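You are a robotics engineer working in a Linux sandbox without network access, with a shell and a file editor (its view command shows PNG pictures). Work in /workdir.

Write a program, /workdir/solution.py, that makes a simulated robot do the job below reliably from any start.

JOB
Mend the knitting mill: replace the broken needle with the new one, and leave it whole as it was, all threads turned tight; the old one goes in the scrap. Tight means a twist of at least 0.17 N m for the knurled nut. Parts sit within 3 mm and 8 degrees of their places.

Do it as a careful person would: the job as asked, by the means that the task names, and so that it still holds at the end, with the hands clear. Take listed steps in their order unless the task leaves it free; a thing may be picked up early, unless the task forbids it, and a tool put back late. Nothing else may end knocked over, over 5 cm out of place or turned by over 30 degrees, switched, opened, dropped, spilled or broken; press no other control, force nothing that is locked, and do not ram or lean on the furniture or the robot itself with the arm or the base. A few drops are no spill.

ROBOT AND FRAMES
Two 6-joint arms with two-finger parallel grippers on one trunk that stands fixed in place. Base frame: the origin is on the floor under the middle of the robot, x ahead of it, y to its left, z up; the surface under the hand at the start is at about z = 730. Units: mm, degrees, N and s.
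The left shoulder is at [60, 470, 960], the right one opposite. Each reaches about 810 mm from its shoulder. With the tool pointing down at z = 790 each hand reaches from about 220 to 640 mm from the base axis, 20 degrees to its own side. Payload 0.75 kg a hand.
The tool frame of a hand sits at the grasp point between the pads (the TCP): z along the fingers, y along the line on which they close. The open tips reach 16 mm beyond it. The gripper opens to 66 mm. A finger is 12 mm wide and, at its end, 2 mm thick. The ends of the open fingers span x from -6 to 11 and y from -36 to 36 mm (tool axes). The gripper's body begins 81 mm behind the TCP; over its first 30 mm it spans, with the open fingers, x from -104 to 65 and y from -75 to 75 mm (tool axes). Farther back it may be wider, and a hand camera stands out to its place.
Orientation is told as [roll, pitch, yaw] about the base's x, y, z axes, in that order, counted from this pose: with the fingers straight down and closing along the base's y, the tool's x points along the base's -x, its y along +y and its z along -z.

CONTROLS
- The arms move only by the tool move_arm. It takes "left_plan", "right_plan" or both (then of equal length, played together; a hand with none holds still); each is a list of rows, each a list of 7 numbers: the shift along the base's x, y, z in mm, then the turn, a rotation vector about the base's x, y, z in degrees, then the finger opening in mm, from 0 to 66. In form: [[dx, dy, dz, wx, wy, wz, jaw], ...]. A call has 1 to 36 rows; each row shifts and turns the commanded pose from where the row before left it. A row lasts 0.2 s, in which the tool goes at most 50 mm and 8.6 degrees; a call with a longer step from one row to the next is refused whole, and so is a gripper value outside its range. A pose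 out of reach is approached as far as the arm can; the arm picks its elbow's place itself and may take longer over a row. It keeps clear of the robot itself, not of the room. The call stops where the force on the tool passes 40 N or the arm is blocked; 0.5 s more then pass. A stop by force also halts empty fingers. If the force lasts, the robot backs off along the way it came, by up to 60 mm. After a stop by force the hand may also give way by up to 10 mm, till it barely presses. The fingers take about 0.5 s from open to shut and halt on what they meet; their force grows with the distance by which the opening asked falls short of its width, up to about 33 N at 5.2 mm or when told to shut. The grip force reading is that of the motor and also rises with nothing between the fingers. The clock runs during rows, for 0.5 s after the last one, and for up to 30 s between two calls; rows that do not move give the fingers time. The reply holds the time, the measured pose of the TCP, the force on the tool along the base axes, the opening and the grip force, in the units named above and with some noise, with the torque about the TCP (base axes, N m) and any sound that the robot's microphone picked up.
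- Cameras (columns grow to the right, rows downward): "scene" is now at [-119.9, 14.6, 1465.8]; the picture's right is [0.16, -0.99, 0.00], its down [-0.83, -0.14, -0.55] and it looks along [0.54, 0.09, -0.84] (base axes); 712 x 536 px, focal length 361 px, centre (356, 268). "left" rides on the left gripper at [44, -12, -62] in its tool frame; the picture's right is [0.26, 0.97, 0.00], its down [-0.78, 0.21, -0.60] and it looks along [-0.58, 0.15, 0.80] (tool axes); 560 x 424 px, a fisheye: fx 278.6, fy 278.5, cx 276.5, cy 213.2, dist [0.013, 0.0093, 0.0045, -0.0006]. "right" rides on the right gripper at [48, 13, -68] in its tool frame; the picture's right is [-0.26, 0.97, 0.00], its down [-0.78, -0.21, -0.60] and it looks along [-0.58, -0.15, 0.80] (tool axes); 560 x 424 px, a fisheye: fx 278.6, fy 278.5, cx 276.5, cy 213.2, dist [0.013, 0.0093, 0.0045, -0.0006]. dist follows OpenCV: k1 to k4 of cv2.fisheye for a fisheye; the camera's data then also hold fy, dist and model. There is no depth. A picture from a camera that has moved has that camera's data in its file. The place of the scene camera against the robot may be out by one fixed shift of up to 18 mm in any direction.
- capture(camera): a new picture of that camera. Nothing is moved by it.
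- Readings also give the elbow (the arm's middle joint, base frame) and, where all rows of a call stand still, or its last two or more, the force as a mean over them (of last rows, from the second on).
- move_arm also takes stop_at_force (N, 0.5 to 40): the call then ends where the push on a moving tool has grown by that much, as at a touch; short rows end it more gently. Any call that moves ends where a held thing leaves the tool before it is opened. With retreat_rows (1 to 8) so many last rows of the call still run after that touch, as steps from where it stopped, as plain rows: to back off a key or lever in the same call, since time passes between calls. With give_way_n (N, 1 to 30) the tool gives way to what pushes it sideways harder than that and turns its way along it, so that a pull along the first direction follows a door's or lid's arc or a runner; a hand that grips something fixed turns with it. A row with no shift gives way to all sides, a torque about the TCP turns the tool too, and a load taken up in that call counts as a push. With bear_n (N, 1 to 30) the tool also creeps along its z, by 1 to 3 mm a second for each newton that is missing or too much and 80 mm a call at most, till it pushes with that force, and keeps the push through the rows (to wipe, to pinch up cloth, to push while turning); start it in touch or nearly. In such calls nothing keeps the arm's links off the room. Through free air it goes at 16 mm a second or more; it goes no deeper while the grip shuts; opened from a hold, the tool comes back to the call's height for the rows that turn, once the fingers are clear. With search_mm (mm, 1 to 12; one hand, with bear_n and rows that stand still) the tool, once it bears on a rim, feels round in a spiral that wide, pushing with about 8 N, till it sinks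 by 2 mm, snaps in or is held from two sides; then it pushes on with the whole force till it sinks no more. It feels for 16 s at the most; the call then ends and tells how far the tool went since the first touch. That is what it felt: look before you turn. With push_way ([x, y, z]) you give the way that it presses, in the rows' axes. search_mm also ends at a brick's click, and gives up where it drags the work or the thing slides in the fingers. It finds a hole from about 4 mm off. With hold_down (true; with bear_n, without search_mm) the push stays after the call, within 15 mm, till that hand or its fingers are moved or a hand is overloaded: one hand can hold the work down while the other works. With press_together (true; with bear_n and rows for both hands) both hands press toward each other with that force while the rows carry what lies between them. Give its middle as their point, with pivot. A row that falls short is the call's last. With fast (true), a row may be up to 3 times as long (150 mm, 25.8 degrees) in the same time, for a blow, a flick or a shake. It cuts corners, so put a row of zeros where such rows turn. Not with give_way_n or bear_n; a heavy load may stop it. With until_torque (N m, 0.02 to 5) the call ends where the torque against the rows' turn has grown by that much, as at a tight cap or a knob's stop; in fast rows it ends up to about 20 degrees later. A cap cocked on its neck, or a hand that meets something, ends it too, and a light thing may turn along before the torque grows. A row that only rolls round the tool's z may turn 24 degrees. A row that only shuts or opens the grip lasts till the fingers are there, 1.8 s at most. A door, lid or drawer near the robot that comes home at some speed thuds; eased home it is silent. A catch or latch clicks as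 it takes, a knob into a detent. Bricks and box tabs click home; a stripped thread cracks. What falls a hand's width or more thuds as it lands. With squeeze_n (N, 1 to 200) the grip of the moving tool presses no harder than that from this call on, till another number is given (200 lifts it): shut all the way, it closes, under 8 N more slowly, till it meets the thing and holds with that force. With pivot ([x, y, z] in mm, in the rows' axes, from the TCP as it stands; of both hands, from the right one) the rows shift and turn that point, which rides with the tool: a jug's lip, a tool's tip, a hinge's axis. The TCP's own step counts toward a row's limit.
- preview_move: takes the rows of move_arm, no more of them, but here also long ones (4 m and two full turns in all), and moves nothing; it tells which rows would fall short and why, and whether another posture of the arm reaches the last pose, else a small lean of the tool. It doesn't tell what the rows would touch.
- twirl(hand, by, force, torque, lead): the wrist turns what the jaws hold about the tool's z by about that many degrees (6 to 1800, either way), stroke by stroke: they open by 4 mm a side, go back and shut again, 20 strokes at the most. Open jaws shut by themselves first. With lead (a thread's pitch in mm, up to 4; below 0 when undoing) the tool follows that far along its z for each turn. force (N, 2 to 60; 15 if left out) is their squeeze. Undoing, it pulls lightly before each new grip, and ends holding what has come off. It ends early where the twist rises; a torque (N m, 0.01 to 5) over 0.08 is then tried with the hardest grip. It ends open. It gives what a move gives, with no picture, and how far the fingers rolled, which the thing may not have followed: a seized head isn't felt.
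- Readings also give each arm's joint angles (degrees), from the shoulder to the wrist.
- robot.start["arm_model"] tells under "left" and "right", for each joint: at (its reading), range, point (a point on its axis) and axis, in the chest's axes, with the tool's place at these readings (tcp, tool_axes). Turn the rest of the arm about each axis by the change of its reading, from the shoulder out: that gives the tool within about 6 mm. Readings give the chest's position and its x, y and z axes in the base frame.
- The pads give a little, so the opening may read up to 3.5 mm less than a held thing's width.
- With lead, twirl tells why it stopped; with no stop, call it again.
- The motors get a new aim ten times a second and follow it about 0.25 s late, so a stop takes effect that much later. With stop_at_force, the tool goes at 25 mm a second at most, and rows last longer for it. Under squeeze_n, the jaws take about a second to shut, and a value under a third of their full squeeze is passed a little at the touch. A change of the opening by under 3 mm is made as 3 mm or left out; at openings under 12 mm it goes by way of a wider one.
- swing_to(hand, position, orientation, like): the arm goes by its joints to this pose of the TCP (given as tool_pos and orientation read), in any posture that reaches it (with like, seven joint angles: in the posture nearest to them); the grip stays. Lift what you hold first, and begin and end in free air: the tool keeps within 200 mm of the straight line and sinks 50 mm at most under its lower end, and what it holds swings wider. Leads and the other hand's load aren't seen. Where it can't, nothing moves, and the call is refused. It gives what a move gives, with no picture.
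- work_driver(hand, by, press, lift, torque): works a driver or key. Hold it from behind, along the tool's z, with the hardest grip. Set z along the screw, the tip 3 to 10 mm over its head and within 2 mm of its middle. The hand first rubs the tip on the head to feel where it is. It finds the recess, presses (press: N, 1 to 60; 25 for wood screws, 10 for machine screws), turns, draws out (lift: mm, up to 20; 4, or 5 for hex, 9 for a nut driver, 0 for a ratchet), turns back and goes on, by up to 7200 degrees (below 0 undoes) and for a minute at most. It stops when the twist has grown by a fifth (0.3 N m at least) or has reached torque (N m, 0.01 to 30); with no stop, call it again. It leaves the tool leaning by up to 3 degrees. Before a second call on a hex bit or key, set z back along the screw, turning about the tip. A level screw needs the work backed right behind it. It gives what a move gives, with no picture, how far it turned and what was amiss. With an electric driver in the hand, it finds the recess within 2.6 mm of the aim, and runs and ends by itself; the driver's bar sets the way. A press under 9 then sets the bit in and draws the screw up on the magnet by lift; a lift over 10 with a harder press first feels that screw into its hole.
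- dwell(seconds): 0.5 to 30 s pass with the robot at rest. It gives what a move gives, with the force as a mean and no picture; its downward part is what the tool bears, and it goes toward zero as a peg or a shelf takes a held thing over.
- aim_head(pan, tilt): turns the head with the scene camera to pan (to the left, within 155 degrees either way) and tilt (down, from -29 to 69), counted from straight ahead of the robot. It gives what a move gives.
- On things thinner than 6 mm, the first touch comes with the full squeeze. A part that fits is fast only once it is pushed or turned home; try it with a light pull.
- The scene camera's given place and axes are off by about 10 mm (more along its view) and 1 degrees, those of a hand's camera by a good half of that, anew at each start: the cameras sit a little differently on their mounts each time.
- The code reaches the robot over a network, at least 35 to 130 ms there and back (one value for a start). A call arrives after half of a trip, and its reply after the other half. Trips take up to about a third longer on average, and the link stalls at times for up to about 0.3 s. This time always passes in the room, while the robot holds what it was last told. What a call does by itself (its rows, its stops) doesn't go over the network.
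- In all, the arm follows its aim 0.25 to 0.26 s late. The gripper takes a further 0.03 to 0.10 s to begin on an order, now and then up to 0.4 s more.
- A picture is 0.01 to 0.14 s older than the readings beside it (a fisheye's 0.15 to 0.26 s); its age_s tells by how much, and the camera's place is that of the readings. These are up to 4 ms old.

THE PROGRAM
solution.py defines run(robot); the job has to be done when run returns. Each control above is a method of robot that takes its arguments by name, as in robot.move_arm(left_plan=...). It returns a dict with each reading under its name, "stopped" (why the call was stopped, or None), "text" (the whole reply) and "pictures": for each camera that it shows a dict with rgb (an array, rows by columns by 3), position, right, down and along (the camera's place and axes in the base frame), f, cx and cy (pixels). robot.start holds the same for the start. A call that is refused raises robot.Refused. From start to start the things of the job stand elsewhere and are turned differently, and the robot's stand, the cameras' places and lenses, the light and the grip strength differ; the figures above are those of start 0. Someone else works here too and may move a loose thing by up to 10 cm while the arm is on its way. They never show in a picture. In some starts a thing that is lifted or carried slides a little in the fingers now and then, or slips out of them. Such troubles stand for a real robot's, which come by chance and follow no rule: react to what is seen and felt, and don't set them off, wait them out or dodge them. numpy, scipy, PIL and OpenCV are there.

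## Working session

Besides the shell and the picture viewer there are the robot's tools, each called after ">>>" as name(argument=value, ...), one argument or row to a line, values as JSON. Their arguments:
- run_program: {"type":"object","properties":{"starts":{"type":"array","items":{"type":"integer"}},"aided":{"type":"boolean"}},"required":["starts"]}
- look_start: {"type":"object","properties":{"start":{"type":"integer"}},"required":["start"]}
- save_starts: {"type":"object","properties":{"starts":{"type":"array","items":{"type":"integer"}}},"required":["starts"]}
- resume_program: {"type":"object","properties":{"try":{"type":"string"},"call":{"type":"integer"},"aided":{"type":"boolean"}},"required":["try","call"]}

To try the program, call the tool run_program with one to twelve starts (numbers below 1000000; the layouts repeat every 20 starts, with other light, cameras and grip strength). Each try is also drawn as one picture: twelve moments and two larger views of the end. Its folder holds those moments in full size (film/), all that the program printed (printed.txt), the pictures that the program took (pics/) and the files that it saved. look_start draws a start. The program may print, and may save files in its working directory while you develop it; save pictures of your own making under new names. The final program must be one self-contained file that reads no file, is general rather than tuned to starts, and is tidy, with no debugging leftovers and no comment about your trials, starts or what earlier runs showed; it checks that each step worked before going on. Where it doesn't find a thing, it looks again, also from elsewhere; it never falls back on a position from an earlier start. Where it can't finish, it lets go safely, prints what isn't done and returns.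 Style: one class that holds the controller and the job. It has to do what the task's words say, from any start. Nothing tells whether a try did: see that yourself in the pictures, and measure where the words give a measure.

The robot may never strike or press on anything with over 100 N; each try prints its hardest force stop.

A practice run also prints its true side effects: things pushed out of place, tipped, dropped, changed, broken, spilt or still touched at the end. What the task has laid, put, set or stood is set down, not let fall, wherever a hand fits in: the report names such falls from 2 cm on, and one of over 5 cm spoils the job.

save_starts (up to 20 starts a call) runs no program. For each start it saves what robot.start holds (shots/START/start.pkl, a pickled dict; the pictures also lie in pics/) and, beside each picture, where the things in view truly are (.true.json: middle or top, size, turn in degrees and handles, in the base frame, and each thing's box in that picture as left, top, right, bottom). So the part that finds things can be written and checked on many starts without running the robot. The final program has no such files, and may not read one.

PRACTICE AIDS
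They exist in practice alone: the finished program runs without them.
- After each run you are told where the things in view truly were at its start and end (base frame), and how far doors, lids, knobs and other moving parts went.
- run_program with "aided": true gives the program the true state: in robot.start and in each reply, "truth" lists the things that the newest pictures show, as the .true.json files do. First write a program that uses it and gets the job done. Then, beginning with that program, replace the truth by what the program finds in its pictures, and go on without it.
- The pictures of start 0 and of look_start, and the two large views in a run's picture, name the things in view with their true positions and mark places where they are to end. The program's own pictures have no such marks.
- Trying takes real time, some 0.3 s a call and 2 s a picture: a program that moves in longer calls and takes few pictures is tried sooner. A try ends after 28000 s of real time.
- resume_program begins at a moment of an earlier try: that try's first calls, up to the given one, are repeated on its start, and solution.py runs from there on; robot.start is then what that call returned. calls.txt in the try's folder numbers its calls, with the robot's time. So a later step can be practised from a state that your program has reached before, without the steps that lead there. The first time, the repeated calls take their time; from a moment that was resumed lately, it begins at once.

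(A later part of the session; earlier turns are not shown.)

```bash
cd /workdir && cat src/e_move.py src/f_skill.py
```

```text
    # Moving

    def anchor(self, hand):
        """Set the robot's commanded pose, which it never tells, to a known one. The hand has to be in free air."""
        arm, q = self.arms[hand], self.joints(hand)
        T = forward(hand, q + lags(q).mean(0))
        place, angles = T[:3, 3].round(1), Rotation.from_matrix((T @ DOWN)[:3, :3]).as_euler("xyz", degrees=True).round(1)
        self.reply = self.robot.swing_to(hand=hand, position=place.tolist(), orientation=angles.tolist(),
                                         like=self.reply[hand + "_joint angles"])
        arm.command = pose(place, Rotation.from_euler("xyz", angles, degrees=True).as_matrix()) @ DOWN
        arm.adrift = False

    def play(self, hand, aims, wait=0, rest=2, **options):
        """Send the tool through the poses of these joint aims; False if the robot stopped short."""
        arm, rows = self.arms[hand], [np.zeros(6)] * wait
        for aim in aims:
            goal = forward(hand, aim)
            d = gap(arm.command, goal)
            only_roll = norm(d[:3]) < 2 and norm(np.cross(d[3:], goal[:3, 2])) < 0.4
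            for remaining in range(int(max(norm(d[:3]) / 45, norm(d[3:]) / (23 if only_roll else 8))) + 1, 0, -1):
                rows.append((gap(arm.command, goal) / remaining).round(1))
                arm.command = moved(arm.command, rows[-1])
        rows = [[*row.tolist(), arm.jaw] for row in rows + [np.zeros(6)] * rest]
        for first in range(0, len(rows), 36):
            before = self.joints(hand)
            self.reply = self.robot.move_arm(**{hand + "_plan": rows[first:first + 36]}, **options)
            self.doubt("arm", hand, 0.04 * np.sqrt(np.abs(self.joints(hand) - before) / [10, 10, 10, 10, 10, 100]))
            if self.reply["stopped"] or "out of reach" in self.reply["text"]:
                arm.command, arm.adrift = self.read(hand), True
                return False
        return True

    def follow(self, hand, path, push=None, **options):
        """Lead the joints through true angles, with the aims set ahead by their lag and by a downward push."""
        arm, q, aims = self.arms[hand], self.joints(hand), []
        flex = -(push or 0) * jacobian(hand, path[-1], np.zeros(3))[2] * 0.18 / np.pi / STIFFNESS
        for wanted in np.array(path) - arm.offset:
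            turning = np.abs(wanted - q) > 0.05
            arm.way, q = np.where(turning, np.sign(wanted - q), arm.way), np.where(turning, wanted, q)
            sides = (1 + np.outer([-1, 1], arm.way)) / 2
            aims.append(wanted + (sides * (lags(wanted) + arm.lags)).sum(0) + flex)
        done = self.play(hand, aims, **options)
        if done and push is None:
            miss = (wanted - self.joints(hand)).clip(-1.5, 1.5)
            arm.lags = arm.lags + (0.2 + 0.8 * sides) * miss * np.where(np.abs(miss) > 0.5, 0.7, 0.35)
        return done

    def roll(self, hand, angle, **options):
        """Turn the wrist alone to an angle."""
        aim = inverse(hand, self.arms[hand].command)
        angles = np.linspace(aim[5], angle, int(abs(angle - aim[5]) / 23) + 2)[1:]
        return self.play(hand, [np.r_[aim[:5], a] for a in angles], **options)

    def line(self, hand, T, step=20.0, **options):
        start = self.where(hand)
        d = gap(start, T)
        count = int(max(norm(d[:3]) / step, norm(d[3:]) / 6)) + 1
        path = [inverse(hand, moved(start, d * k / count)) for k in range(1, count + 1)]
        if leeway(path[-1]) < -4:
            raise Trouble(f"the {hand} hand can't reach")
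        return self.follow(hand, path, **options)

    def reach(self, hand, T, tolerance, point=np.eye(4), tries=6):
        """Correct the tool's pose till a point that it carries is within the tolerance."""
        for _ in range(tries):
            miss = gap(self.where(hand) @ point, T @ point) * [1, 1, 0.4, 0.8, 0.8, 0.8]
            if max(norm(miss[:3]), norm(miss[3:])) < tolerance:
                return True
            self.line(hand, T)
        return False

    def jaws(self, hand, opening, squeeze=200):
        self.arms[hand].jaw = float(opening)
        self.play(hand, [], rest=4, squeeze_n=squeeze)

    def room(self, hand, opening, ignore=(), carried=None, other=None):
        """A function that tells how far the hand at a pose, with what it carries, keeps from everything else."""
        carried = {name: self.things[name].T for name in self.parts_on(hand)} if carried is None else carried
        mine = [(finger_shape(opening) + palm_shape(), np.eye(4))] + [(self.things[n].shape, T) for n, T in carried.items()]
        fixed = [(thing.shape, self.where(name)) for name, thing in self.things.items()
                 if self.known(name) and name not in (*ignore, *carried) and thing.parent != hand]
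        if partner(hand) not in ignore:
            fixed.append((finger_shape(self.opening(partner(hand))) + palm_shape(), self.where(partner(hand))))
        fixed = [(shape, inv(T), put(T, skin(shape))) for shape, T in fixed + (other or [])]
        corners = np.concatenate([put(T, s.corners) for shape, T in mine for s in shape])

        def clearance(tool):
            tips, back = put(tool, corners), inv(tool)
            height = tips[:, 2] - TABLE_Z
            sheet = np.interp(tips[:, 1], GRID[1][1:], self.sheet) + 0.2 * height - tips[:, 0]
            least = distance(PLATFORM, tips, min(height.min(), np.maximum(sheet - 10, height - 280).min(), 60))
            for shape, into, points in fixed:
                least = distance(shape, put(into, tips), least)
                for own, T in mine:
                    least = distance(own, put(inv(T) @ back, points), least)
            return least
        return clearance

    def travel(self, hand, T, margin=18.0):
        """Go by the joints to a pose in free air, in as low an arch as keeps clear."""
        clearance = self.room(hand, max(self.opening(hand), self.arms[hand].jaw))
        if self.arms[hand].adrift and clearance(self.where(hand)) > 15:
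            self.anchor(hand)
        start, end = self.joints(hand) + self.arms[hand].offset, inverse(hand, T)
        if leeway(end) < -2:
            raise Trouble(f"the {hand} hand can't reach")
        margin = min(margin, clearance(self.where(hand)) - 3, clearance(T) - 3)
        for lift in (0, 8, 16, 26, 38):
            count = int(max(np.abs(end - start) / [3.5, 3.5, 5, 6, 6, 6]) + lift / 3) + 2
            s = np.linspace(0, 1, count + 1)[1:, None]
            path = start + (end - start) * (s - np.sin(2 * np.pi * s) / 8) - lift * np.sin(np.pi * s) * np.eye(6)[1]
            if all(clearance(forward(hand, q)) > margin for q in path[::-2]):
                if not self.follow(hand, path):
                    raise Trouble(f"the {hand} arm was stopped on its way")
                return
        raise Trouble(f"the {hand} hand has no clear way")

    def withdraw(self, hand):
        """Take a hand to its own side, out of the other's way and out of the head's view."""
        side = np.sign(SHOULDER[hand][1])
        T = flat(290, 400 * side, 1010, -15 * side) @ DOWN
        if norm(gap(self.where(hand), T)[:3]) > 40:
            self.travel(hand, T)

    def face(self, hand, target, away, swing=0):
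        """Point the hand at a place, so that its camera has a clear view of it."""
        clearance = self.room(hand, 66)
        for extra in (0, 40, 90):
            for lean in (0, 12, 24, 36, 48, 60):
                T = flat(*target, bearing(hand, target)) @ turn("y", -lean) @ turn("z", swing) @ DOWN @ pose((0, 0, -away - extra))
                if leeway(inverse(hand, T)) > 12 and clearance(T) > 45:
                    return self.travel(hand, T)
        raise Trouble(f"the {hand} hand has no place to look from")

    # Planning

    @staticmethod
    def ease(hand, T, lift):
        """How comfortably a hand takes a pose and rises from it, or minus infinity if it can't."""
        if put(T, FINGERS)[:, 2].min() < TABLE_Z:
            return -np.inf
        q = inverse(hand, T)
        least = min(leeway(q), leeway(inverse(hand, raised(T, lift))), 24)
        return least - 25 * T[2, 2] - abs(q[5]) / 30 if least > 3 else -np.inf

    def holds(self, name, parent=None, goals=(), count=4):
        """Some ways to take a part and bring it to one of these poses on a parent, the best first."""
        thing, ways, found = self.things[name], [], []
        start, base = self.where(name), self.where(parent) if parent else np.eye(4)
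        for hand in [thing.parent] if thing.parent in HANDS else HANDS:
            clearance = self.room(hand, thing.opening, (name, partner(hand)), {})
            for G in [inv(thing.T)] if thing.parent == hand else thing.grasps if start[2, 2] > 0.9 else thing.spare:
                first = [] if thing.parent == hand else [start @ G]
                merit = min((self.ease(hand, T, thing.clear + 25) for T in first), default=99)
                for goal in (goals or [None]) if merit > -np.inf else ():
                    last = [] if goal is None else [base @ goal @ G]
                    flatness = 0 if goal is None else 40 * (1 - abs(goal[2, 2]))
                    least = min([merit] + [self.ease(hand, T, thing.clear + 25) for T in last])
                    ways.append((least + flatness, hand, G, goal, first + last, clearance))
        for merit, hand, G, goal, tools, clearance in sorted(ways, key=lambda way: -way[0]):
            if merit == -np.inf or sum(way.merit >= merit + 20 for way in found) >= count:
                break
            space = min((clearance(T @ pose((0, 0, -back))) for T in tools for back in (0, 15)), default=5)
            if space > 0.5:
                found.append(Record(merit=merit + 4 * min(space, 5), hand=hand, G=G, goal=goal))
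        return sorted(found, key=lambda way: -way.merit)

    def presses(self, hand, point):
        """Poses in which a hand's shut fingers bear on a point of the mill, the best first."""
        clearance, point, found = self.room(hand, 0, [partner(hand)]), put(self.where("mill"), point), []
        for swing, lean, roll in product((-30, 0, 30), (5, 20, 35, 50, 65), (-40, 0, 40)):
            T = grasp(point, bearing(hand, point) + swing, lean) @ turn("z", roll) @ pose((-3.5, 0, -16))
            T = raised(T, point[2] - put(T, FINGERS)[:, 2].min())
            if self.ease(hand, T, 40) > -np.inf and clearance(raised(T, 8)) > 5.5:
                found.append((self.ease(hand, T, 40), T))
        return [T for _, T in sorted(found, key=lambda way: -way[0])]

    def with_helper(self, ways):
        """The way to pull the guide that leaves the other hand the best place to hold the mill down, and that place."""
        body, found = finger_shape(28) + palm_shape(), []
        points = {hand: [(abs(angle), T) for angle in (-30, -45, -60, 65, -75, 78, -105, 105)
                         for T in self.presses(partner(hand), put(turn("z", angle), (69, 0, 90)))] for hand in HANDS}
        for way in ways:
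            tool = self.where("guide") @ way.G
            clearance = self.room(partner(way.hand), 0, [*self.things, way.hand],
                                  other=[(body, T) for T in (tool, raised(tool, 40), tool @ pose((0, 0, -45)))])
            angle, T = next(((a, T) for a, T in points[way.hand] if clearance(T) > 16), (999, None))
            found.append((way.merit - angle / 3, way, None if T is None else inv(self.where("mill")) @ T))
        return max(found, key=lambda choice: choice[0])[1:]

    def footprint(self, name, T):
        points, middle = skin(self.things[name].shape)[::5], corners_of(self.things[name].shape).mean(0)
        return put(T, np.r_[points, (points[::3] + middle) / 2, [middle]])[:, :2]

    def elbow_room(self, name, spared=()):
        """A function that tells how far a part at a pose keeps from all else on the table and from the table's ends."""
        others = [self.footprint(n, self.where(n)) for n, thing in self.things.items()
                  if n != name and self.known(n) and thing.parent not in HANDS]
        away = ndimage.distance_transform_edt(np.histogram2d(*np.concatenate(others + list(spared)).T, GRID)[0] == 0)
        away = CELL * np.minimum(away, 3 * ndimage.distance_transform_edt(np.pad(self.table, 1))[1:-1, 1:-1])
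        own = np.c_[self.footprint(name, np.eye(4)), np.zeros(len(self.footprint(name, np.eye(4))))]
        return lambda T: away[tuple(np.digitize(put(T, own)[:, k], GRID[k][1:-1]) for k in (0, 1))].min()

    def parking(self, name):
        """A way to take an upright part and to stand it on the table, well away from all else and from the ring's place."""
        thing, now = self.things[name], self.where(name)
        ring_follows = name in NUTS and self.things["ring"].parent == "mill"
        room = self.elbow_room(name, [self.footprint("ring", self.parking("ring").goal)] if ring_follows else [])
        for way in self.holds(name, count=12):
            clearance, found = self.room(way.hand, thing.opening, (name, partner(way.hand)), {}), []
            for x, y, swing in product(range(280, 541, 20), range(-500, 501, 20), (-40, -20, 0, 20, 40)):
                shift = bearing(way.hand, np.array([x, y, 0])) - bearing(way.hand, now[:3, 3])
                P = flat(x, y, TABLE_Z, heading(now) + shift + swing)
                if room(P) > 20:
                    merit = self.ease(way.hand, P @ way.G, 60) + min(room(P), 70) / 2.5 - norm(P[:2, 3] - now[:2, 3]) / 40
                    found += [(merit, P)] * int(merit > -np.inf)
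            for _, way.goal in sorted(found, key=lambda place: -place[0]):
                if clearance(raised(way.goal @ way.G, 20)) > 22:
                    return way
        raise Trouble(f"there is no room on the table for the {name}")

    # Handling

    def root(self, name):
        parent = self.things[name].parent
        return self.root(parent) if parent in self.things else name

    def look(self, hand, *names):
        for name in self.parts_on(hand):
            self.check_grip(hand, name)
        shot = self.capture(hand)
        for name in names:
            if not self.sight(shot, name):
                raise Trouble(f"the {name} isn't where it was")

    def close_in(self, hand, name, G, opening):
        """Bring the hand before a pose on a thing, and look at the thing from there."""
        if self.where(partner(hand))[2, 3] < 990 and self.arms[partner(hand)].jaw:
            self.withdraw(partner(hand))
        self.arms[hand].jaw = float(opening)
        for _ in range(3):
            T = self.where(name) @ G @ pose((0, 0, -45))
            self.travel(hand, T)
            self.look(hand, self.root(name))
            if norm(gap(T, self.where(name) @ G @ pose((0, 0, -45)))[:3]) < 12:
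                return

    def holding(self, hand, name):
        return min(abs(self.opening(hand) - width) for width in self.things[name].widths) < 2.5

    def check_grip(self, hand, name):
        if not self.holding(hand, name):
            raise Trouble(f"the {name} isn't between the fingers")

    def take_over(self, hand, name, G):
        """Note that the fingers have shut on a part, which squares it but for its place between the pads."""
        off = untwist(inv(self.where(name) @ G) @ self.where(hand)) * [1, 0, 1, 0, 1, 0]
        self.loosen(self.root(name), 1, 0.5)
        self.settle(name, hand, inv(G @ twist(off)), [0.5, 0.3, 0.5, 0.6, 0.8, 0.6])

    def grip(self, hand, name, G):
        self.close_in(hand, name, G, self.things[name].opening)
        T = self.where(name) @ G
        self.reach(hand, T @ pose((0, 0, -30)), 1.3)
        self.line(hand, T, step=8)
        self.reach(hand, T, 1.0, tries=3)
        if put(T, FINGERS)[:, 2].min() < TABLE_Z + 1.2:
            self.line(hand, raised(T, -3), push=0)
        self.jaws(hand, 0)
        self.check_grip(hand, name)

    def touch(self, hand, P):
        """Set the shut fingers on the mill, at a pose in its frame."""
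        self.close_in(hand, "mill", raised(P, 25) @ pose((0, 0, 25)), 0)
        self.reach(hand, raised(self.where("mill") @ P, 10), 1.3)
        self.line(hand, raised(self.where("mill") @ P, -2), push=0)
        self.loosen("mill", 1, 0.5)

    def draw(self, hand, depth, most):
        """Pull what the hand holds straight up out of its seat, harder only while it stays put."""
        start, helper, pull, height = self.where(hand), self.where(partner(hand)), 0.0, 0.0
        while height < depth + 4:
            self.line(hand, raised(pose(self.where(hand)[:3, 3], start[:3, :3]), 12 if height > 3.5 else 6), push=-pull)
            before, height = height, gap(start, self.where(hand))[2]
            pull = 0.0 if height - before > 3.5 else pull + 2.0
            if pull > most or gap(helper, self.where(partner(hand)))[2] > 2.5:
                self.line(hand, start, push=0)
                return False
        return True

    def lift(self, hand, name, G, most=8):
        """Take the gripped part off the place where it is."""
        thing = self.things[name]
        parent, T = thing.parent, thing.T
        self.take_over(hand, name, G)
        if not self.draw(hand, thing.clear if parent else 5, most):
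            self.settle(name, parent, T, np.zeros(6))
            return False
        thing.seats = [(parent, T)] if parent else []
        self.line(hand, raised(self.where(hand), 15))
        self.check_grip(hand, name)
        return True

    def pick_up(self, name, way):
        if self.things[name].parent not in HANDS:
            self.grip(way.hand, name, way.G)
            if not self.lift(way.hand, name, way.G):
                raise Trouble(f"the {name} won't come")

    def fetch(self, name, parent=None, goals=()):
        """Get a part into a hand that can bring it to one of these poses on a parent."""
        ways = self.holds(name, parent, goals)
        if not ways:
            raise Trouble(f"no hand can carry the {name}")
        self.pick_up(name, ways[0])
        return ways[0]

    def sink(self, hand, name, P, height, most, mouth=-99):
        """Lower a part to a height over the pose P, pushing harder only while it stays put.

        Below the mouth of a seat, the part is left to find its own way.
        """
        push, now = 0.0, gap(P, self.where(name))[:3]
        while now[2] > height + 1:
            aim = pose((*(0.7 * now[:2] * (now[2] < mouth - 3)), now[2] - np.clip(now[2] - height, 4, 7)))
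            self.line(hand, aim @ P @ inv(self.things[name].T), push=push)
            self.check_grip(hand, name)
            before, now = now, gap(P, self.where(name))[:3]
            push += 2.0 * (before[2] - now[2] < 1.5)
            if push > most:
                return False
        return True

    def enter(self, hand, name, seat):
        """Lead a part into the mouth of its seat on the mill, feeling round it if need be."""
        thing = self.things[name]
        thing.seats.append(("mill", seat))

        def tool(T, height):
            return self.where("mill") @ raised(T, height) @ inv(thing.T)

        self.travel(hand, tool(seat, thing.clear + 16))
        self.look(hand, "mill", name)
        if thing.clear > thing.mouth:
            self.reach(hand, tool(seat, thing.clear + 5), 1.2, thing.T)
        for attempt in range(10):
            shifted = pose(0.8 * np.sqrt(max(attempt - 1, 0)) * turn("z", 137 * attempt)[:3, 0]) @ seat
            self.line(hand, tool(shifted, thing.mouth + 5))
            self.look(hand, "mill", name)
            self.reach(hand, tool(shifted, thing.mouth + 4), 0.9, thing.T)
            if self.sink(hand, name, self.where("mill") @ shifted, thing.inside, 2, thing.mouth):
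                return
        raise Trouble(f"the {name} won't go into its seat")

    def let_go(self, hand, name, parent, T, sigma):
        self.line(hand, self.where(hand), push=0)
        self.jaws(hand, self.things[name].opening)
        self.settle(name, parent, T, sigma)
        self.line(hand, self.where(hand) @ pose((0, 0, -45)), step=10)

    def seat(self, hand, name, seat, most=4):
        """Put the part in the hand into its seat, let go, and see that it sits there."""
        self.enter(hand, name, seat)
        self.sink(hand, name, self.where("mill") @ seat, 1, most, self.things[name].mouth)
        self.let_go(hand, name, "mill", seat, [1, 1, 2, 1, 1, 1])
        self.look(hand, "mill", name)
        off = untwist(inv(seat) @ self.things[name].T)
        if norm(off[:3]) > 3 or norm(off[3:]) > 5:
            raise Trouble(f"the {name} doesn't sit in its place")
        self.settle(name, "mill", seat, np.zeros(6))

    def park(self, name):
        """Stand a part on a free place of the table."""
        thing, way = self.things[name], self.parking(name)
        hand, P = way.hand, way.goal
        self.pick_up(name, way)
        self.travel(hand, raised(P @ inv(thing.T), 25))
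        self.look(hand, name)
        self.line(hand, raised(P @ inv(thing.T), 7))
        self.sink(hand, name, P, -2, 0)
        stands = self.where(name)
        self.let_go(hand, name, None, flat(*stands[:2, 3], TABLE_Z, heading(stands)), [1.5, 1.5, 0, 0, 0, 2])
        thing.seats = []
        self.look(hand, name)

    def over_nut(self, name):
        """Bring the open fingers round a nut on its stud, and tell whose they are."""
        ways = self.holds(name)
        if not ways:
            raise Trouble(f"no hand can take the {name}")
        self.close_in(ways[0].hand, name, ways[0].G, self.things[name].opening)
        self.line(ways[0].hand, self.where(name) @ ways[0].G, step=8)
        return ways[0].hand

    def regrip(self, hand, name, wrist, squeeze=200):
        """Open the fingers round a nut, wind the wrist to an angle, centre them on the nut and shut them again."""
        self.jaws(hand, self.things[name].opening)
        self.roll(hand, wrist)
        self.look(hand, "mill")
        T = forward(hand, np.r_[inverse(hand, self.where(name) @ self.things[name].grasps[0])[:5], wrist])
        if norm(gap(self.where(hand), T)[:2]) > 7:
            raise Trouble("the mill has moved")
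        self.reach(hand, T, 1.2, tries=3)
        self.jaws(hand, 0, squeeze)
        self.check_grip(hand, name)

    def nut_height(self, name):
        return self.things[name].T[2, 3] - HOME[name][2, 3]

    def turn_nut(self, hand, name, wrist):
        """Turn the gripped nut till the wrist is at an angle, and note how high that leaves it on its thread."""
        before = self.joints(hand)[5]
        self.roll(hand, wrist)
        height = self.nut_height(name) - PITCH * (self.joints(hand)[5] - before) / 360
        self.things[name].T = raised(HOME[name], np.clip(height, 0, THREAD))
        self.loosen("mill", 1, 0.5)

    def wrist_torque(self, hand):
        """The twist that the wrist puts on a nut, from how far it stays behind its aim."""
        q = self.joints(hand)
        return STIFFNESS[5] * (inverse(hand, self.arms[hand].command) - q - lags(q)[1])[5]

    def get_clear(self, hand):
        """Back a hand away from the work, with the part that it still holds."""
        for name in self.parts_on(hand):
            if not self.holding(hand, name):
                self.lose(name)
        if self.room(hand, self.opening(hand))(self.where(hand)) < 25:
            if not self.parts_on(hand):
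                self.jaws(hand, min(self.opening(hand) + 10, 66))
                self.line(hand, raised(self.where(hand), 5) @ pose((0, 0, -45)), step=10, push=0)
            elif not self.draw(hand, 35, 6):
                name = self.parts_on(hand)[0]
                self.let_go(hand, name, "mill", inv(self.where("mill")) @ self.where(name), [2, 2, 2, 2, 2, 2])
        self.withdraw(hand)
```

```bash
cd /workdir && cat src/g_job.py; cat dev/build.py dev/full.py dev/tools.py
```

```text
    # Finding

    def overview(self, pan):
        if abs(self.reply["head pan, tilt"][0] - pan) + abs(self.reply["head pan, tilt"][1] - 54) > 2:
            self.reply = self.robot.aim_head(pan=pan, tilt=54)
            self.reply = self.robot.dwell(seconds=0.5)
        if self.latest is None or self.latest[0] != self.reply["t"]:
            self.latest = self.reply["t"], self.capture("scene")
        return self.latest[1]

    def find(self, name):
        """Look for a large thing with the head, first where it was, then all over the table."""
        known = self.known(name)
        headings = list(heading(self.where(name)) + np.arange(-60, 61, 30)) if known and name == "mill" else ()
        for pan in (0, 20, -20):
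            if known and self.sight(self.overview(pan), name) or self.spot(self.overview(pan), name, headings):
                return
        raise Trouble(f"the {name} isn't to be seen")

    def map_table(self):
        """Note where the head sees the bare table or things that it knows, and where the sheet stands behind them."""
        shot = self.overview(0)
        cells = np.stack(np.meshgrid(*[edges[1:] - CELL / 2 for edges in GRID], TABLE_Z, indexing="ij"), -1)[:, :, 0]
        C = put(inv(self.viewpoint(shot)), cells)
        colour = cast(self.split(shot, None)[1], unit(C.reshape(-1, 3)))[1].reshape(C.shape[:2])
        green = sample(colour_map(shot, GREEN, 1.5), project(shot.lens, C)) > 0.4
        self.table = ndimage.binary_closing(green | (colour != GREEN) & (colour != FINGER), iterations=3)
        ends = np.where(self.table, cells[..., 0], 0).max(0)
        self.sheet = np.where(ndimage.minimum_filter1d(ends, 21) > 450, ends, 800)

    def orange_slots(self, shot):
        stems = np.array([put(slot_pose(k), [(-2, 0, z) for z in range(48, 72, 3)]) for k in range(12)])
        C = put(self.seen_from(shot, "mill"), stems)
        image = ndimage.maximum_filter(colour_map(shot, ORANGE, 0.5), 3)
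        return (sample(image, project(shot.lens, C)) * in_view(shot, C)).mean(1)

    def middle(self, name):
        return put(self.where(name), corners_of(self.things[name].shape).mean(0))

    def inspect(self, point, away):
        """Take a close picture of a place with the nearer hand."""
        hand = min(HANDS, key=lambda h: norm(point - SHOULDER[h]) + 999 * len(self.parts_on(h)))
        self.withdraw(partner(hand))
        self.arms[hand].jaw = 60.0
        self.face(hand, point, away, 30)
        return self.capture(hand)

    def lose(self, name):
        self.things[name].last = self.middle(name) if self.known(name) else self.things[name].last
        self.things[name].parent = self.things[name].T = None

    def in_tray(self, shot):
        floor = put(self.seen_from(shot, "tray"), np.mgrid[-56:57, -37:38, 6:7].reshape(3, -1).T)
        orange = sample(colour_map(shot, ORANGE, 0.5), project(shot.lens, floor)[None])[0] * in_view(shot, floor)
        return (orange > 0.6).sum() > 60

    def locate(self, name):
        """Look for a part with the hands: in its seats, round its last place, and then farther and farther off."""
        thing = self.things[name]
        seats = ([(thing.parent, thing.T)] if thing.parent and self.known(name) else []) + thing.seats[:-3:-1]
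        self.lose(name)
        for parent, T in seats:
            self.settle(name, parent, T, [1, 1, 4, 2, 2, 2])
            shot = self.inspect(self.middle(name), 70)
            if self.sight(shot, parent) and self.sight(shot, name):
                return
            thing.parent = thing.T = None
        if name == "old needle" and self.in_tray(self.inspect(self.middle("tray"), 90)):
            thing.parent = "tray"
            return
        places = sorted(product((300, 450), range(-360, 361, 180)), key=lambda xy: norm(xy - thing.last[:2]))
        for xy in [thing.last[:2]] + places:
            if self.spot(self.inspect(np.r_[xy, TABLE_Z], 170), name) and self.spot(self.inspect(self.middle(name), 70), name):
                return
            thing.T = None
        raise Trouble(f"the {name} isn't to be found")

    def recover(self, name):
        """Get the hands clear after a mishap, and find out how things stand now."""
        for hand in sorted(HANDS, key=lambda h: not self.parts_on(h)):
            self.get_clear(hand)
        if self.slot is not None:
            for large in ("mill", "tray", "stand"):
                self.find(large)
            if self.things[name].parent in HANDS:
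                self.doubt("thing", name, [3, 3, 3, 5, 5, 5])
            else:
                self.locate(name)

    # The job

    def survey(self, name):
        """Find the things and the broken needle, and learn how the arms and their cameras truly stand."""
        for hand in HANDS:
            self.sight(self.capture(hand), hand)
        for hand in HANDS:
            self.withdraw(hand)
        for part, T in HOME.items():
            self.settle(part, "mill", T, np.zeros(6))
        self.settle("new needle", "stand", IN_STAND, np.zeros(6))
        for large in ("mill", "tray", "stand"):
            self.find(large)
        votes = np.zeros(12)
        for hand in HANDS:
            for swing, opening in ((-35, 24), (45, 50)):
                self.arms[hand].jaw = float(opening)
                self.face(hand, put(self.where("mill"), (0, 0, 100)), 140, swing)
                shot = self.capture(hand)
                self.sight(shot, hand)
                if self.sight(shot, "mill"):
                    votes += self.orange_slots(shot)
            self.withdraw(hand)
        if votes.max() < 0.5:
            raise Trouble(f"the {name} isn't to be seen")
        self.map_table()
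        self.slot = slot_pose(votes.argmax())
        self.things["mill"].shape = mill_shape(votes.argmax())
        self.settle(name, "mill", self.slot, np.zeros(6))

    def turn_guide_aside(self, name):
        """Pull the yarn guide, with the other hand on the mill, and park it in its socket, turned away from the ring."""
        seats = [HOME[name] @ turn("z", a) for a in (90, -90)]
        if self.things[name].parent == "mill" and abs(heading(self.things[name].T)) < 45:
            ways = self.holds(name, "mill", seats, 12)
            if not ways:
                raise Trouble("no hand can take the guide")
            way, P = self.with_helper(ways)
            if P is None:
                raise Trouble("no hand can hold the mill down")
            helper, lever = partner(way.hand), (78 + put(P, (0, 0, 16))[0]) / 176
            self.touch(helper, P)
            self.line(helper, raised(self.where(helper), -2), push=11)
            self.grip(way.hand, name, way.G)
            for push in (11, 20, 29):
                if push > 11:
                    self.line(helper, raised(self.where(helper), -2), push=push)
                if self.lift(way.hand, name, way.G, 5 + push * lever):
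                    break
            else:
                raise Trouble("the guide won't come")
            self.line(helper, raised(self.where(helper), 30), push=0)
            self.arms[helper].jaw = 30.0
            self.withdraw(helper)
        way = self.fetch(name, "mill", seats)
        self.seat(way.hand, name, way.goal, 2)

    def undo_nut(self, name):
        thing = self.things[name]
        if thing.parent == "mill":
            hand = self.over_nut(name)
            for _ in range(12):
                self.regrip(hand, name, STROKE)
                self.turn_nut(hand, name, -STROKE)
                if self.nut_height(name) > THREAD - 0.1:
                    G = flat(0, 0, 0, heading(inv(self.where(name)) @ self.where(hand) @ DOWN)) @ thing.grasps[0]
                    if self.lift(hand, name, G, 2):
                        break
            else:
                raise Trouble(f"the {name} won't come off")
        if thing.parent in HANDS:
            self.park(name)

    def take_ring_off(self, name):
        if self.things[name].parent:
            self.park(name)

    def scrap_needle(self, name):
        """Lower the broken needle into the tray, as flat as the hand allows, and let go."""
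        thing = self.things[name]
        if thing.parent == "tray":
            return
        way = self.fetch(name, "tray", [flat(0, 0, 3, end + yaw) @ T for T, _ in thing.lays
                                        for end in (0, 180) for yaw in range(-60, 61, 20)])
        hand = way.hand
        self.travel(hand, raised(self.where("tray") @ way.goal @ inv(thing.T), 50))
        self.look(hand, "tray", name)
        P = self.where("tray") @ way.goal
        self.line(hand, raised(P @ inv(thing.T), 8))
        self.sink(hand, name, P, -2, 0)
        self.let_go(hand, name, "tray", way.goal, np.zeros(6))
        self.lose(name)
        if not self.in_tray(self.capture(hand)):
            raise Trouble(f"the {name} isn't in the tray")
        thing.parent = "tray"

    def fit_needle(self, name):
        thing = self.things[name]
        if thing.parent == "stand":
            shot, fits = self.inspect(self.middle(name), 80), []
            for yaw in (0, 180):
                thing.T = IN_STAND @ turn("z", yaw)
                fits.append((self.measure(shot, "stand", *self.expected(shot, "stand")).share, yaw))
            thing.T = IN_STAND @ turn("z", max(fits)[1])
            if not self.sight(shot, "stand"):
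                raise Trouble("the stand isn't where it was")
        self.seat(self.fetch(name, "mill", [self.slot]).hand, name, self.slot)

    def fit_ring(self, name):
        way = self.fetch(name, "mill", [HOME[name], HOME[name] @ turn("z", 180)])
        self.seat(way.hand, name, way.goal)

    def do_up_nut(self, name):
        """Run a nut down with a light grip, which slips once it is home, and then turn it tight."""
        if self.things[name].parent == "mill":
            hand = self.over_nut(name)
        else:
            way = self.fetch(name, "mill", [HOME[name] @ turn("z", a) for a in range(0, 360, 30)])
            hand = way.hand
            self.enter(hand, name, way.goal)
            self.settle(name, "mill", raised(HOME[name], THREAD), np.zeros(6))
            self.turn_nut(hand, name, STROKE)
        for _ in range(10):
            self.regrip(hand, name, -STROKE, 8)
            self.turn_nut(hand, name, STROKE)
            if self.wrist_torque(hand) > SNUG and self.nut_height(name) < 2:
                break
        self.regrip(hand, name, 0)
        for _ in range(12):
            lack = TIGHT - self.wrist_torque(hand)
            if lack < 0:
                break
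            self.roll(hand, inverse(hand, self.arms[hand].command)[5] + 0.3 + lack / STIFFNESS[5])
        self.let_go(hand, name, "mill", HOME[name], [0.3, 0.3, 3, 0.5, 0.5, 0])
        self.look(hand, "mill", name)
        if lack > 0.08 or self.nut_height(name) > 2:
            raise Trouble(f"the {name} isn't tight")
        self.settle(name, "mill", HOME[name], np.zeros(6))

    def fit_guide(self, name):
        self.seat(self.fetch(name, "mill", [HOME[name]]).hand, name, HOME[name], 2)

    def press_guide(self, name):
        """Press the yarn guide home with the fingertips."""
        top = put(HOME[name], (0, 0, 62))
        ways = [(self.ease(hand, T, 40), hand, T) for hand in HANDS for T in self.presses(hand, top)[:1]]
        if not ways:
            raise Trouble("no hand can press the guide")
        _, hand, T = max(ways, key=lambda way: way[0])
        self.touch(hand, inv(self.where("mill")) @ T)
        for push in (8, 14, 20, 25, 30):
            self.line(hand, raised(self.where(hand), -2), push=push)
            if "click" in self.reply["text"]:
                break
        self.line(hand, raised(self.where(hand), 40), push=0)
        self.arms[hand].jaw = 40.0
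        self.line(hand, raised(self.where(hand), 10))
        self.doubt("thing", name, [0.5, 0.5, 2, 0.5, 0.5, 0.5])
        self.look(hand, "mill", name)
        if norm(gap(HOME[name], self.things[name].T)[:3]) > 2:
            raise Trouble("the guide isn't home")

    def attempt(self, step, name):
        """Do a step, and after a mishap look again and try once more."""
        for tries in range(5):
            try:
                if tries:
                    self.recover(name)
                step(name)
                return True
            except (Trouble, self.robot.Refused) as trouble:
                print(f"{step.__name__}: {trouble}")
        return False

    def leave(self, hand):
        """Set down what a hand still holds, and take it away."""
        self.get_clear(hand)
        for name in self.parts_on(hand):
            self.park(name)
        self.withdraw(hand)

    def work(self):
        steps = [(self.survey, "old needle"), (self.turn_guide_aside, "guide"), *[(self.undo_nut, nut) for nut in NUTS],
                 (self.take_ring_off, "ring"), (self.scrap_needle, "old needle"), (self.fit_needle, "new needle"),
                 (self.fit_ring, "ring"), *[(self.do_up_nut, nut) for nut in NUTS], (self.fit_guide, "guide"),
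                 (self.press_guide, "guide")]
        while steps and self.attempt(*steps[0]):
            steps.pop(0)
        for hand in HANDS:
            try:
                self.leave(hand)
            except (Trouble, self.robot.Refused) as trouble:
                print(f"leave: {trouble}")
        for step, name in steps:
            print(f"Not done: {step.__name__.replace('_', ' ')} ({name})")
        if not steps:
            print("The mill is mended.")


def run(robot):
    Mender(robot).work()
# build.py script [run mark [k]]
import sys,glob,pickle,base64,zlib,ast
src=''.join(open(f).read() for f in sorted(glob.glob('/workdir/src/[a-z]_*.py')))+open('/workdir/dev/wrap.py').read()+open(sys.argv[1]).read()
if len(sys.argv)>2:
    f=sorted(glob.glob(f'/workdir/runs/{sys.argv[2]}*/log.pkl'))[0]
    log=pickle.load(open(f,'rb')); ms=[x for x in log['marks'] if x[0]==sys.argv[3] or str(x[1])==sys.argv[3]]
    tag,n,st=ms[int(sys.argv[4]) if len(sys.argv)>4 else 0]
    src+='\n_RESUME[:]=[%d,%r]\n'%(n,base64.b64encode(zlib.compress(pickle.dumps(st))).decode())
    src+='_SKIP[:]=%r\n'%([x[0] for x in log['marks'] if x[1]<=n]+log.get('skip',[]))
    print('resume',f.split('/')[-2],'call',n)
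ast.parse(src); open('/workdir/solution.py','w').write(src)
def script(m): m.work()
import sys,os,glob,pickle,time,json
import numpy as np, cv2
np.set_printoptions(precision=2,suppress=True,linewidth=200)
sys.path.insert(0,'/workdir/dev')
from mont import mont
def source(): return ''.join(open(f).read() for f in sorted(glob.glob('/workdir/src/[a-z]_*.py')))
open('/workdir/tmp/sol.py','w').write(source()); sys.path.insert(0,'/workdir/tmp')
from sol import *
def overlay(m,shot,names,scale=2,crop=None,raw=False):
    rgb=shot.lens['rgb'] if raw else shot.rgb.clip(0,255).astype(np.uint8)
    im=cv2.resize(rgb,None,fx=scale,fy=scale,interpolation=cv2.INTER_CUBIC); allp=[]
    for n in names:
        if n not in HANDS and m.things[n].T is None: continue
        own,others=m.split(shot,n); e=outline(shot,own,m.seen_from(shot,n),others,3.)
        for p,a,b in zip(e.pixels,e.a,e.b):
            q=(p+.5)*scale-.5; allp.append(q); cv2.circle(im,(int(q[0]*16),int(q[1]*16)),10,(0,255,255) if a!=b else (255,255,0),-1,cv2.LINE_AA,4)
    if crop and allp:
        c=(np.min(allp,0)+np.max(allp,0))/2; return cv2.getRectSubPix(im,crop,tuple(float(round(x)) for x in c))
    return im
exec(open('/workdir/dev/wrap.py').read())
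def load(run):
    return pickle.load(open(sorted(glob.glob(f'/workdir/runs/{run}*/log.pkl'))[0],'rb'))
_ST=pickle.load(open('/workdir/shots/0/start.pkl','rb'))
def revive(log,i,when='after'):
    sh=log['shots'][i]; m=Dev(Record(start=_ST,Refused=Exception)); m.restore(sh['before'])
    p=dict(sh['picture']); p['rgb']=cv2.imdecode(p['rgb'],1); shot=m.develop(sh['camera'],p)
    if when=='after' and 'after' in sh: m.restore(sh['after'])
    return m,shot
def layout(s):
    """A Dev with the things of layout s and both hands withdrawn."""
    L=pickle.load(open('/workdir/tmp/lay.pkl','rb'))[s]
    m=Dev(Record(start=_ST,Refused=Exception)); m.restore([x for x in load('010')['marks'] if x[0]=='survey'][0][2])
    m.things['mill'].T=flat(*L['c'],730,L['a'])
    if L['new']: m.things['stand'].T=flat(*L['new'][0][:2],730,L['new'][1])
    return m
def sethand(m,h,T,opening=None):
    m.arms[h].offset=np.zeros(6); m.reply[h+'_tool_pos']=T[:3,3]; m.reply[h+'_orientation']=Rotation.from_matrix((T@inv(DOWN))[:3,:3]).as_euler('xyz',degrees=True)
    if opening is not None: m.reply[h+'_opening']=opening
def layout2(s):
    L=pickle.load(open('/workdir/tmp/lay.pkl','rb'))[s]
    m=Dev(Record(start=_ST,Refused=Exception)); m.restore([x for x in load('022')['marks'] if x[0]=='survey'][0][2])
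    m.things['mill'].T=flat(*L['c'],730,L['a']); m.things['tray'].T=L['tray']
    m.things['stand'].T=flat(*L['new'][0][:2],730,L['new'][1])
    m.slot=slot_pose(5); m.things['mill'].shape=mill_shape(5); m.settle('old needle','mill',m.slot,np.zeros(6))
    m.settle('new needle','stand',IN_STAND,np.zeros(6))
    return m
```

```bash
cd /workdir && cat dev/wrap.py dev/v.py dev/z.py dev/mock.py; ls runs | tail -12
```

```text
import pickle as _pk, time as _tm, traceback as _tb, copy as _cp
np.set_printoptions(precision=2, suppress=True, linewidth=200)
class Proxy:
    def __init__(s, robot):
        s.r, s.start, s.Refused, s.n, s.calls = robot, robot.start, robot.Refused, 0, []
        s.truth = robot.start.get('truth')
    def __getattr__(s, name):
        def call(**kw):
            r = getattr(s.r, name)(**kw); s.n += 1
            if r.get('truth'): s.truth = r['truth']
            s.calls.append((s.n, name, kw, {k: v for k, v in r.items() if k != 'pictures'}))
            if r.get('stopped') or any(w in r.get('text', '') for w in ('sound', 'click', 'thud', 'heard', 'out of reach')):
                note('  !', name, [l for l in r['text'].split('\n') if not l.startswith(('left_', 'right_', 'chest', 'head', 'left joints', 'right joints'))])
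            return r
        return call
_RESUME = []; _SKIP = []; _LOG = []; _T0 = _tm.time(); _P = [None]
def note(*a):
    _LOG.append('%3d %4.0f ' % (_P[0].n if _P[0] else 0, _tm.time() - _T0) + ' '.join(str(x) for x in a))
class Dev(Mender):
    def __init__(s, robot):
        _P[0] = Proxy(robot); s.shots = []; s.marks = []; s.moves = []
        if _RESUME:
            import base64, zlib
            s.robot = _P[0]; s.robot.n = _RESUME[0]; s.things = make_things(); s.latest = None
            s.restore(_pk.loads(zlib.decompress(base64.b64decode(_RESUME[1]))))
        else: super().__init__(_P[0])
    def state(s):
        d = {k: v for k, v in s.__dict__.items() if k not in ('robot', 'shots', 'marks', 'moves', 'latest')}
        d['reply'] = {k: v for k, v in s.reply.items() if k not in ('pictures', 'arm_model')}
        d['things'] = {n: Record(parent=t.parent, T=t.T, seats=t.seats, last=t.last) for n, t in s.things.items()}
        return _cp.deepcopy(d)
    def restore(s, d):
        d = _cp.deepcopy(d)
        for n, t in d.pop('things').items(): s.things[n].__dict__.update(t.__dict__)
        s.__dict__.update(d)
        if 'sheet' not in d: s.sheet = np.full(len(GRID[1]) - 1, 600.0); s.table = np.pad(s.table, ((0, 20), (0, 0))) if s.table is not None else None
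        if s.slot is not None: s.things['mill'].shape = mill_shape(round(heading(s.slot) / 30) % 12)
    def mark(s, tag):
        s.marks.append((tag, s.robot.n, s.state())); note('== mark', tag, 't', s.reply['t'])
    def develop(s, camera, picture):
        p = dict(picture); p['rgb'] = cv2.imencode('.png', picture['rgb'])[1]
        s.shots.append(dict(camera=camera, picture=p, before=s.state(), n=s.robot.n, truth=s.robot.truth, fits=[]))
        shot = super().develop(camera, picture); shot.index = len(s.shots) - 1
        return shot
    def measure(s, shot, name, *a, **k):
        f = super().measure(shot, name, *a, **k); s.lastfit = (round(f.share, 2), round(float(f.score), 2))
        s.shots[shot.index]['fits'].append((name, f.T, f.share)); return f
    def sight(s, shot, name, *a, **k):
        T0 = s.seen_from(shot, name); r = super().sight(shot, name, *a, **k)
        note('pic', shot.index, shot.camera, name, r, *s.lastfit, untwist(inv(T0) @ s.seen_from(shot, name)).round(1)); s.shots[shot.index]['after'] = s.state(); return r
    def spot(s, shot, name, *a, **k):
        r = super().spot(shot, name, *a, **k)
        note('pic', shot.index, shot.camera, 'spot', name, r, untwist(s.where(name)).round(0) if r else ''); s.shots[shot.index]['after'] = s.state(); return r
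    def follow(s, hand, path, *a, **k):
        q0 = s.joints(hand); sag = s.arms[hand].lags.copy(); r = super().follow(hand, path, *a, **k)
        s.moves.append(dict(n=s.robot.n, hand=hand, q0=q0, want=path[-1] - s.arms[hand].offset, q=s.joints(hand), cmd=inverse(hand, s.arms[hand].command), sag=sag, way=s.arms[hand].way.copy(), rows=len(path), a=a, k=k))
        return r
    def line(s, hand, T, *a, **k):
        import sys; fr = sys._getframe(1); r = super().line(hand, T, *a, **k); who = fr.f_code.co_name
        if who == 'sink': note('  sink', k['push'], untwist(inv(fr.f_locals['P']) @ s.where(fr.f_locals['name'])).round(1), s.reply[hand + '_contact_force'])
        if who in ('press_guide', 'turn_guide_aside', 'touch') and k.get('push') is not None: note('  press', hand, k['push'], put(inv(s.where('mill')) @ s.where(hand), (3.5, 0, 16)).round(1), s.reply[hand + '_contact_force'])
        if who == 'draw': note('  draw', k['push'], gap(fr.f_locals['start'], s.where(hand)).round(1), s.reply[hand + '_contact_force'], s.opening(hand))
        return r
    def sink(s, hand, name, P, *a, **k):
        note('sink', name, a, untwist(inv(P) @ s.where(name)).round(1)); return super().sink(hand, name, P, *a, **k)
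    def grip(s, hand, name, G):
        note('grip', hand, name, untwist(G @ DOWN).round(0), inverse(hand, s.where(name) @ G).round(0)); return super().grip(hand, name, G)
    def show(s, hand, tag='', T=None):
        r = s.reply
        note(tag, hand, untwist(inv(s.where('mill')) @ s.where(hand) @ DOWN).round(1) if T is None else gap(T, s.where(hand)).round(1), 'F', r[hand + '_contact_force'], 'o', r[hand + '_opening'], r[hand + '_finger_force'], 'e', inverse(hand, s.arms[hand].command) - s.joints(hand))
    def true(s, *names):
        for t in s.robot.truth or []:
            if any(n in t['name'] for n in names): note('    true', t['name'], t['centre'], t['yaw'], t['tilt'], t['foot_top_z'])
    def attempt(s, step, name):
        if _SKIP and (step.__name__ + ' ' + name) in _SKIP: return True
        def wrapped(n):
            try: step(n)
            except Exception as e:
                note('TROUBLE', repr(e), [f.name for f in _tb.extract_tb(e.__traceback__)][1:]); s.mark('trouble'); raise
        wrapped.__name__ = step.__name__
        r = super().attempt(wrapped, name); s.mark(step.__name__ + ' ' + name); s.save(); return r
    def recover(s, name):
        try: super().recover(name)
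        except Exception as e:
            note('RECOVER TROUBLE', repr(e), [f.name for f in _tb.extract_tb(e.__traceback__)][1:]); raise
        s.mark('recovered')
    def roll(s, hand, angle, **k):
        r = super().roll(hand, angle, **k)
        if s.arms[hand].jaw == 0: note('  roll', round(angle, 1), 'q', s.joints(hand)[5].round(1), 'torque', round(s.wrist_torque(hand), 2), s.reply[hand + '_moment'], s.opening(hand), s.reply[hand + '_finger_force'], 'at', (inv(s.where('mill')) @ s.where(hand))[:3, 3].round(1))
        return r
    def save(s):
        _pk.dump(dict(shots=s.shots, marks=s.marks, moves=s.moves, calls=s.robot.calls, end=s.state(), skip=list(_SKIP)), open('log.pkl', 'wb'))
        open('notes.txt', 'w').write('\n'.join(_LOG) + '\n')
def run(robot):
    m = Dev(robot)
    try: script(m)
    except Exception: note(_tb.format_exc()); print(_tb.format_exc()[-500:])
    finally: m.save()
from tools import *
# v.py run idx cols scale [names|-] [crop]
log=load(sys.argv[1]); idx=[i for i in eval(sys.argv[2]) if i<len(log['shots'])]; ims=[]
for i in idx:
    m,shot=revive(log,i); names=sys.argv[5].split(',') if len(sys.argv)>5 else [n for n in dict.fromkeys(f[0] for f in log['shots'][i]['fits'])]
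    names=[n for n in names if n!='-']
    im=overlay(m,shot,names,float(sys.argv[4]),raw=True)
    if len(sys.argv)>6:
        x0,x1,y0,y1=[int(v*float(sys.argv[4])) for v in eval(sys.argv[6])]; im=im[y0:y1,x0:x1]
    ims.append(im)
mont(ims,'tmp/a.png',int(sys.argv[3]),1,idx)
from tools import *
# z.py "[(run,idx,thing,point,half_mm),...]" cols size [overlay]
ims=[]; logs={}
for run,i,n,p,half in eval(sys.argv[1]):
    log=logs.setdefault(run,None) or load(run); logs[run]=log
    m,shot=revive(log,i); C=put(m.seen_from(shot,n),p); c=project(shot.lens,C); S=int(sys.argv[3]); sc=S/(2*half*shot.lens['f']/norm(C))
    im=overlay(m,shot,[n] if len(sys.argv)>4 else [],sc,raw=True)
    ims.append(cv2.getRectSubPix(im,(S,S),tuple(float(x) for x in (c+.5)*sc-.5)))
mont(ims,'tmp/a.png',int(sys.argv[2]),1,list(range(len(ims))))
import sys; sys.path.insert(0,'dev')
from tools import *
import tools, sol
class Fake:
    class Refused(Exception): pass
    def __init__(s):
        s.start=_ST=tools._ST; s.r={k:v for k,v in _ST.items() if k!='pictures'}; s.n=0
        s.cmd={h:pose(s.r[h+'_tool_pos'],Rotation.from_euler('xyz',s.r[h+'_orientation'],degrees=True).as_matrix())@DOWN for h in HANDS}; s.way={h:np.zeros(6) for h in HANDS}; s.q={h:inverse(h,s.cmd[h]) for h in HANDS}
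    def out(s,h=None):
        s.r=dict(s.r); s.r['t']+=1; s.r['stopped']=None; s.r['text']=''; s.n+=1
        if h:
            a=inverse(h,s.cmd[h]); L=lags(a); s.q[h]=np.clip(s.q[h],a-L[1],a-L[0]); T=forward(h,s.q[h])
            s.r[h+'_tool_pos']=T[:3,3]; s.r[h+'_orientation']=Rotation.from_matrix((T@DOWN)[:3,:3]).as_euler('xyz',degrees=True)
        return s.r
    def move_arm(s,**k):
        h='left' if 'left_plan' in k else 'right'; rows=np.array(k[h+'_plan']); assert 1<=len(rows)<=36
        for r in rows:
            assert norm(r[:3])<=50 and norm(r[3:6])<=24 and 0<=r[6]<=66; s.cmd[h]=moved(s.cmd[h],r[:6]); s.out(h); s.n-=1
        r=s.out(h); r[h+'_opening']=rows[-1][6]; return r
    def swing_to(s,hand,position,orientation,like):
        s.cmd[hand]=pose(position,Rotation.from_euler('xyz',orientation,degrees=True).as_matrix())@DOWN; return s.out(hand)
    def aim_head(s,pan,tilt): r=s.out(); r['head pan, tilt']=[pan,tilt]; return r
    def dwell(s,seconds): return s.out()
    def capture(s,camera): s.n+=1; return dict(pictures={camera:tools._ST['pictures'][camera]})
def mock(L,fail=()):
    truth=layout2(L); fail=list(fail)
    class M(Dev):
        def develop(s,camera,picture): return Record(camera=camera,lens=picture,given=s.given(picture),rgb=np.float32(picture['rgb']),likeness=None,maps={})
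        def sight(s,shot,name):
            if fail and fail[0][0]==name and s.robot.n>=fail[0][1]: fail.pop(0); return False
            return True
        def measure(s,*a): return Record(share=1)
        def spot(s,shot,name,headings=()):
            if name in ('mill','tray','stand'): s.settle(name,None,truth.things[name].T,np.ones(6))
            else: s.settle(name,None,flat(*s.things[name].last[:2],730,s.rng.uniform(0,360) if len(s.things[name].rests)>1 else 0)@s.things[name].rests[s.rng.integers(len(s.things[name].rests))],np.ones(6))
            return True
        def orange_slots(s,shot): return np.eye(12)[5]
        def map_table(s): s.table=truth.table
        def in_tray(s,shot): return True
        def holding(s,hand,name):
            if fail and fail[0][0]=='drop '+name and s.robot.n>=fail[0][1] and s.things[name].parent==hand:
                fail[0]=('gone',0); s.things[name].seats=[]; return False
            if fail and fail[0][0]=='gone': fail.pop(0); s.things[name].seats=[]; return False
            return True
        def wrist_torque(s,hand): return 0.4
        def save(s): pass
    m=M(Fake()); tools._LOG.clear(); t0=time.time(); m.work(); print('layout',L,'calls',m.robot.n,'cpu',round(time.time()-t0)); return m
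if __name__=='__main__':
    for a in sys.argv[1:]:
        a=eval(a); a=a if isinstance(a,tuple) else (a,)
        mock(a[0],a[1:]); print('\n'.join(l[:200] for l in tools._LOG if 'TROUBLE' in l))
020_start0
021_start0
022_start0
023_start0
024_start0
025_start0
026_start0
027_start0
028_start1
028_start2
028_start5
028_start8
```

```bash
cd /workdir && ls runs/028_start1 runs/028_start1/film; wc runs/028_*/notes.txt; cat runs/028_start1/printed.txt | tail -30; grep -n "FIT\|sight\|fit " runs/028_start8/notes.txt | head -60
```

```text
runs/028_start1:
calls.txt
film
film.png
log.pkl
notes.txt
pics
printed.txt
solution.py

runs/028_start1/film:
00_0s.png
01_17s.png
02_51s.png
03_76s.png
04_114s.png
05_145s.png
06_215s.png
07_269s.png
08_376s.png
09_466s.png
10_558s.png
11_578s.png
  191  2786 13705 runs/028_start1/notes.txt
  300  4489 21922 runs/028_start2/notes.txt
  238  3529 17248 runs/028_start5/notes.txt
   74  1032  5144 runs/028_start8/notes.txt
  803 11836 58019 total
do_up_nut: the left nut isn't where it was
do_up_nut: no hand can carry the left nut
do_up_nut: no hand can carry the left nut
do_up_nut: no hand can carry the left nut
do_up_nut: no hand can carry the left nut
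Not done: do up nut (left nut)
Not done: do up nut (right nut)
Not done: fit guide (guide)
Not done: press guide (guide)
```

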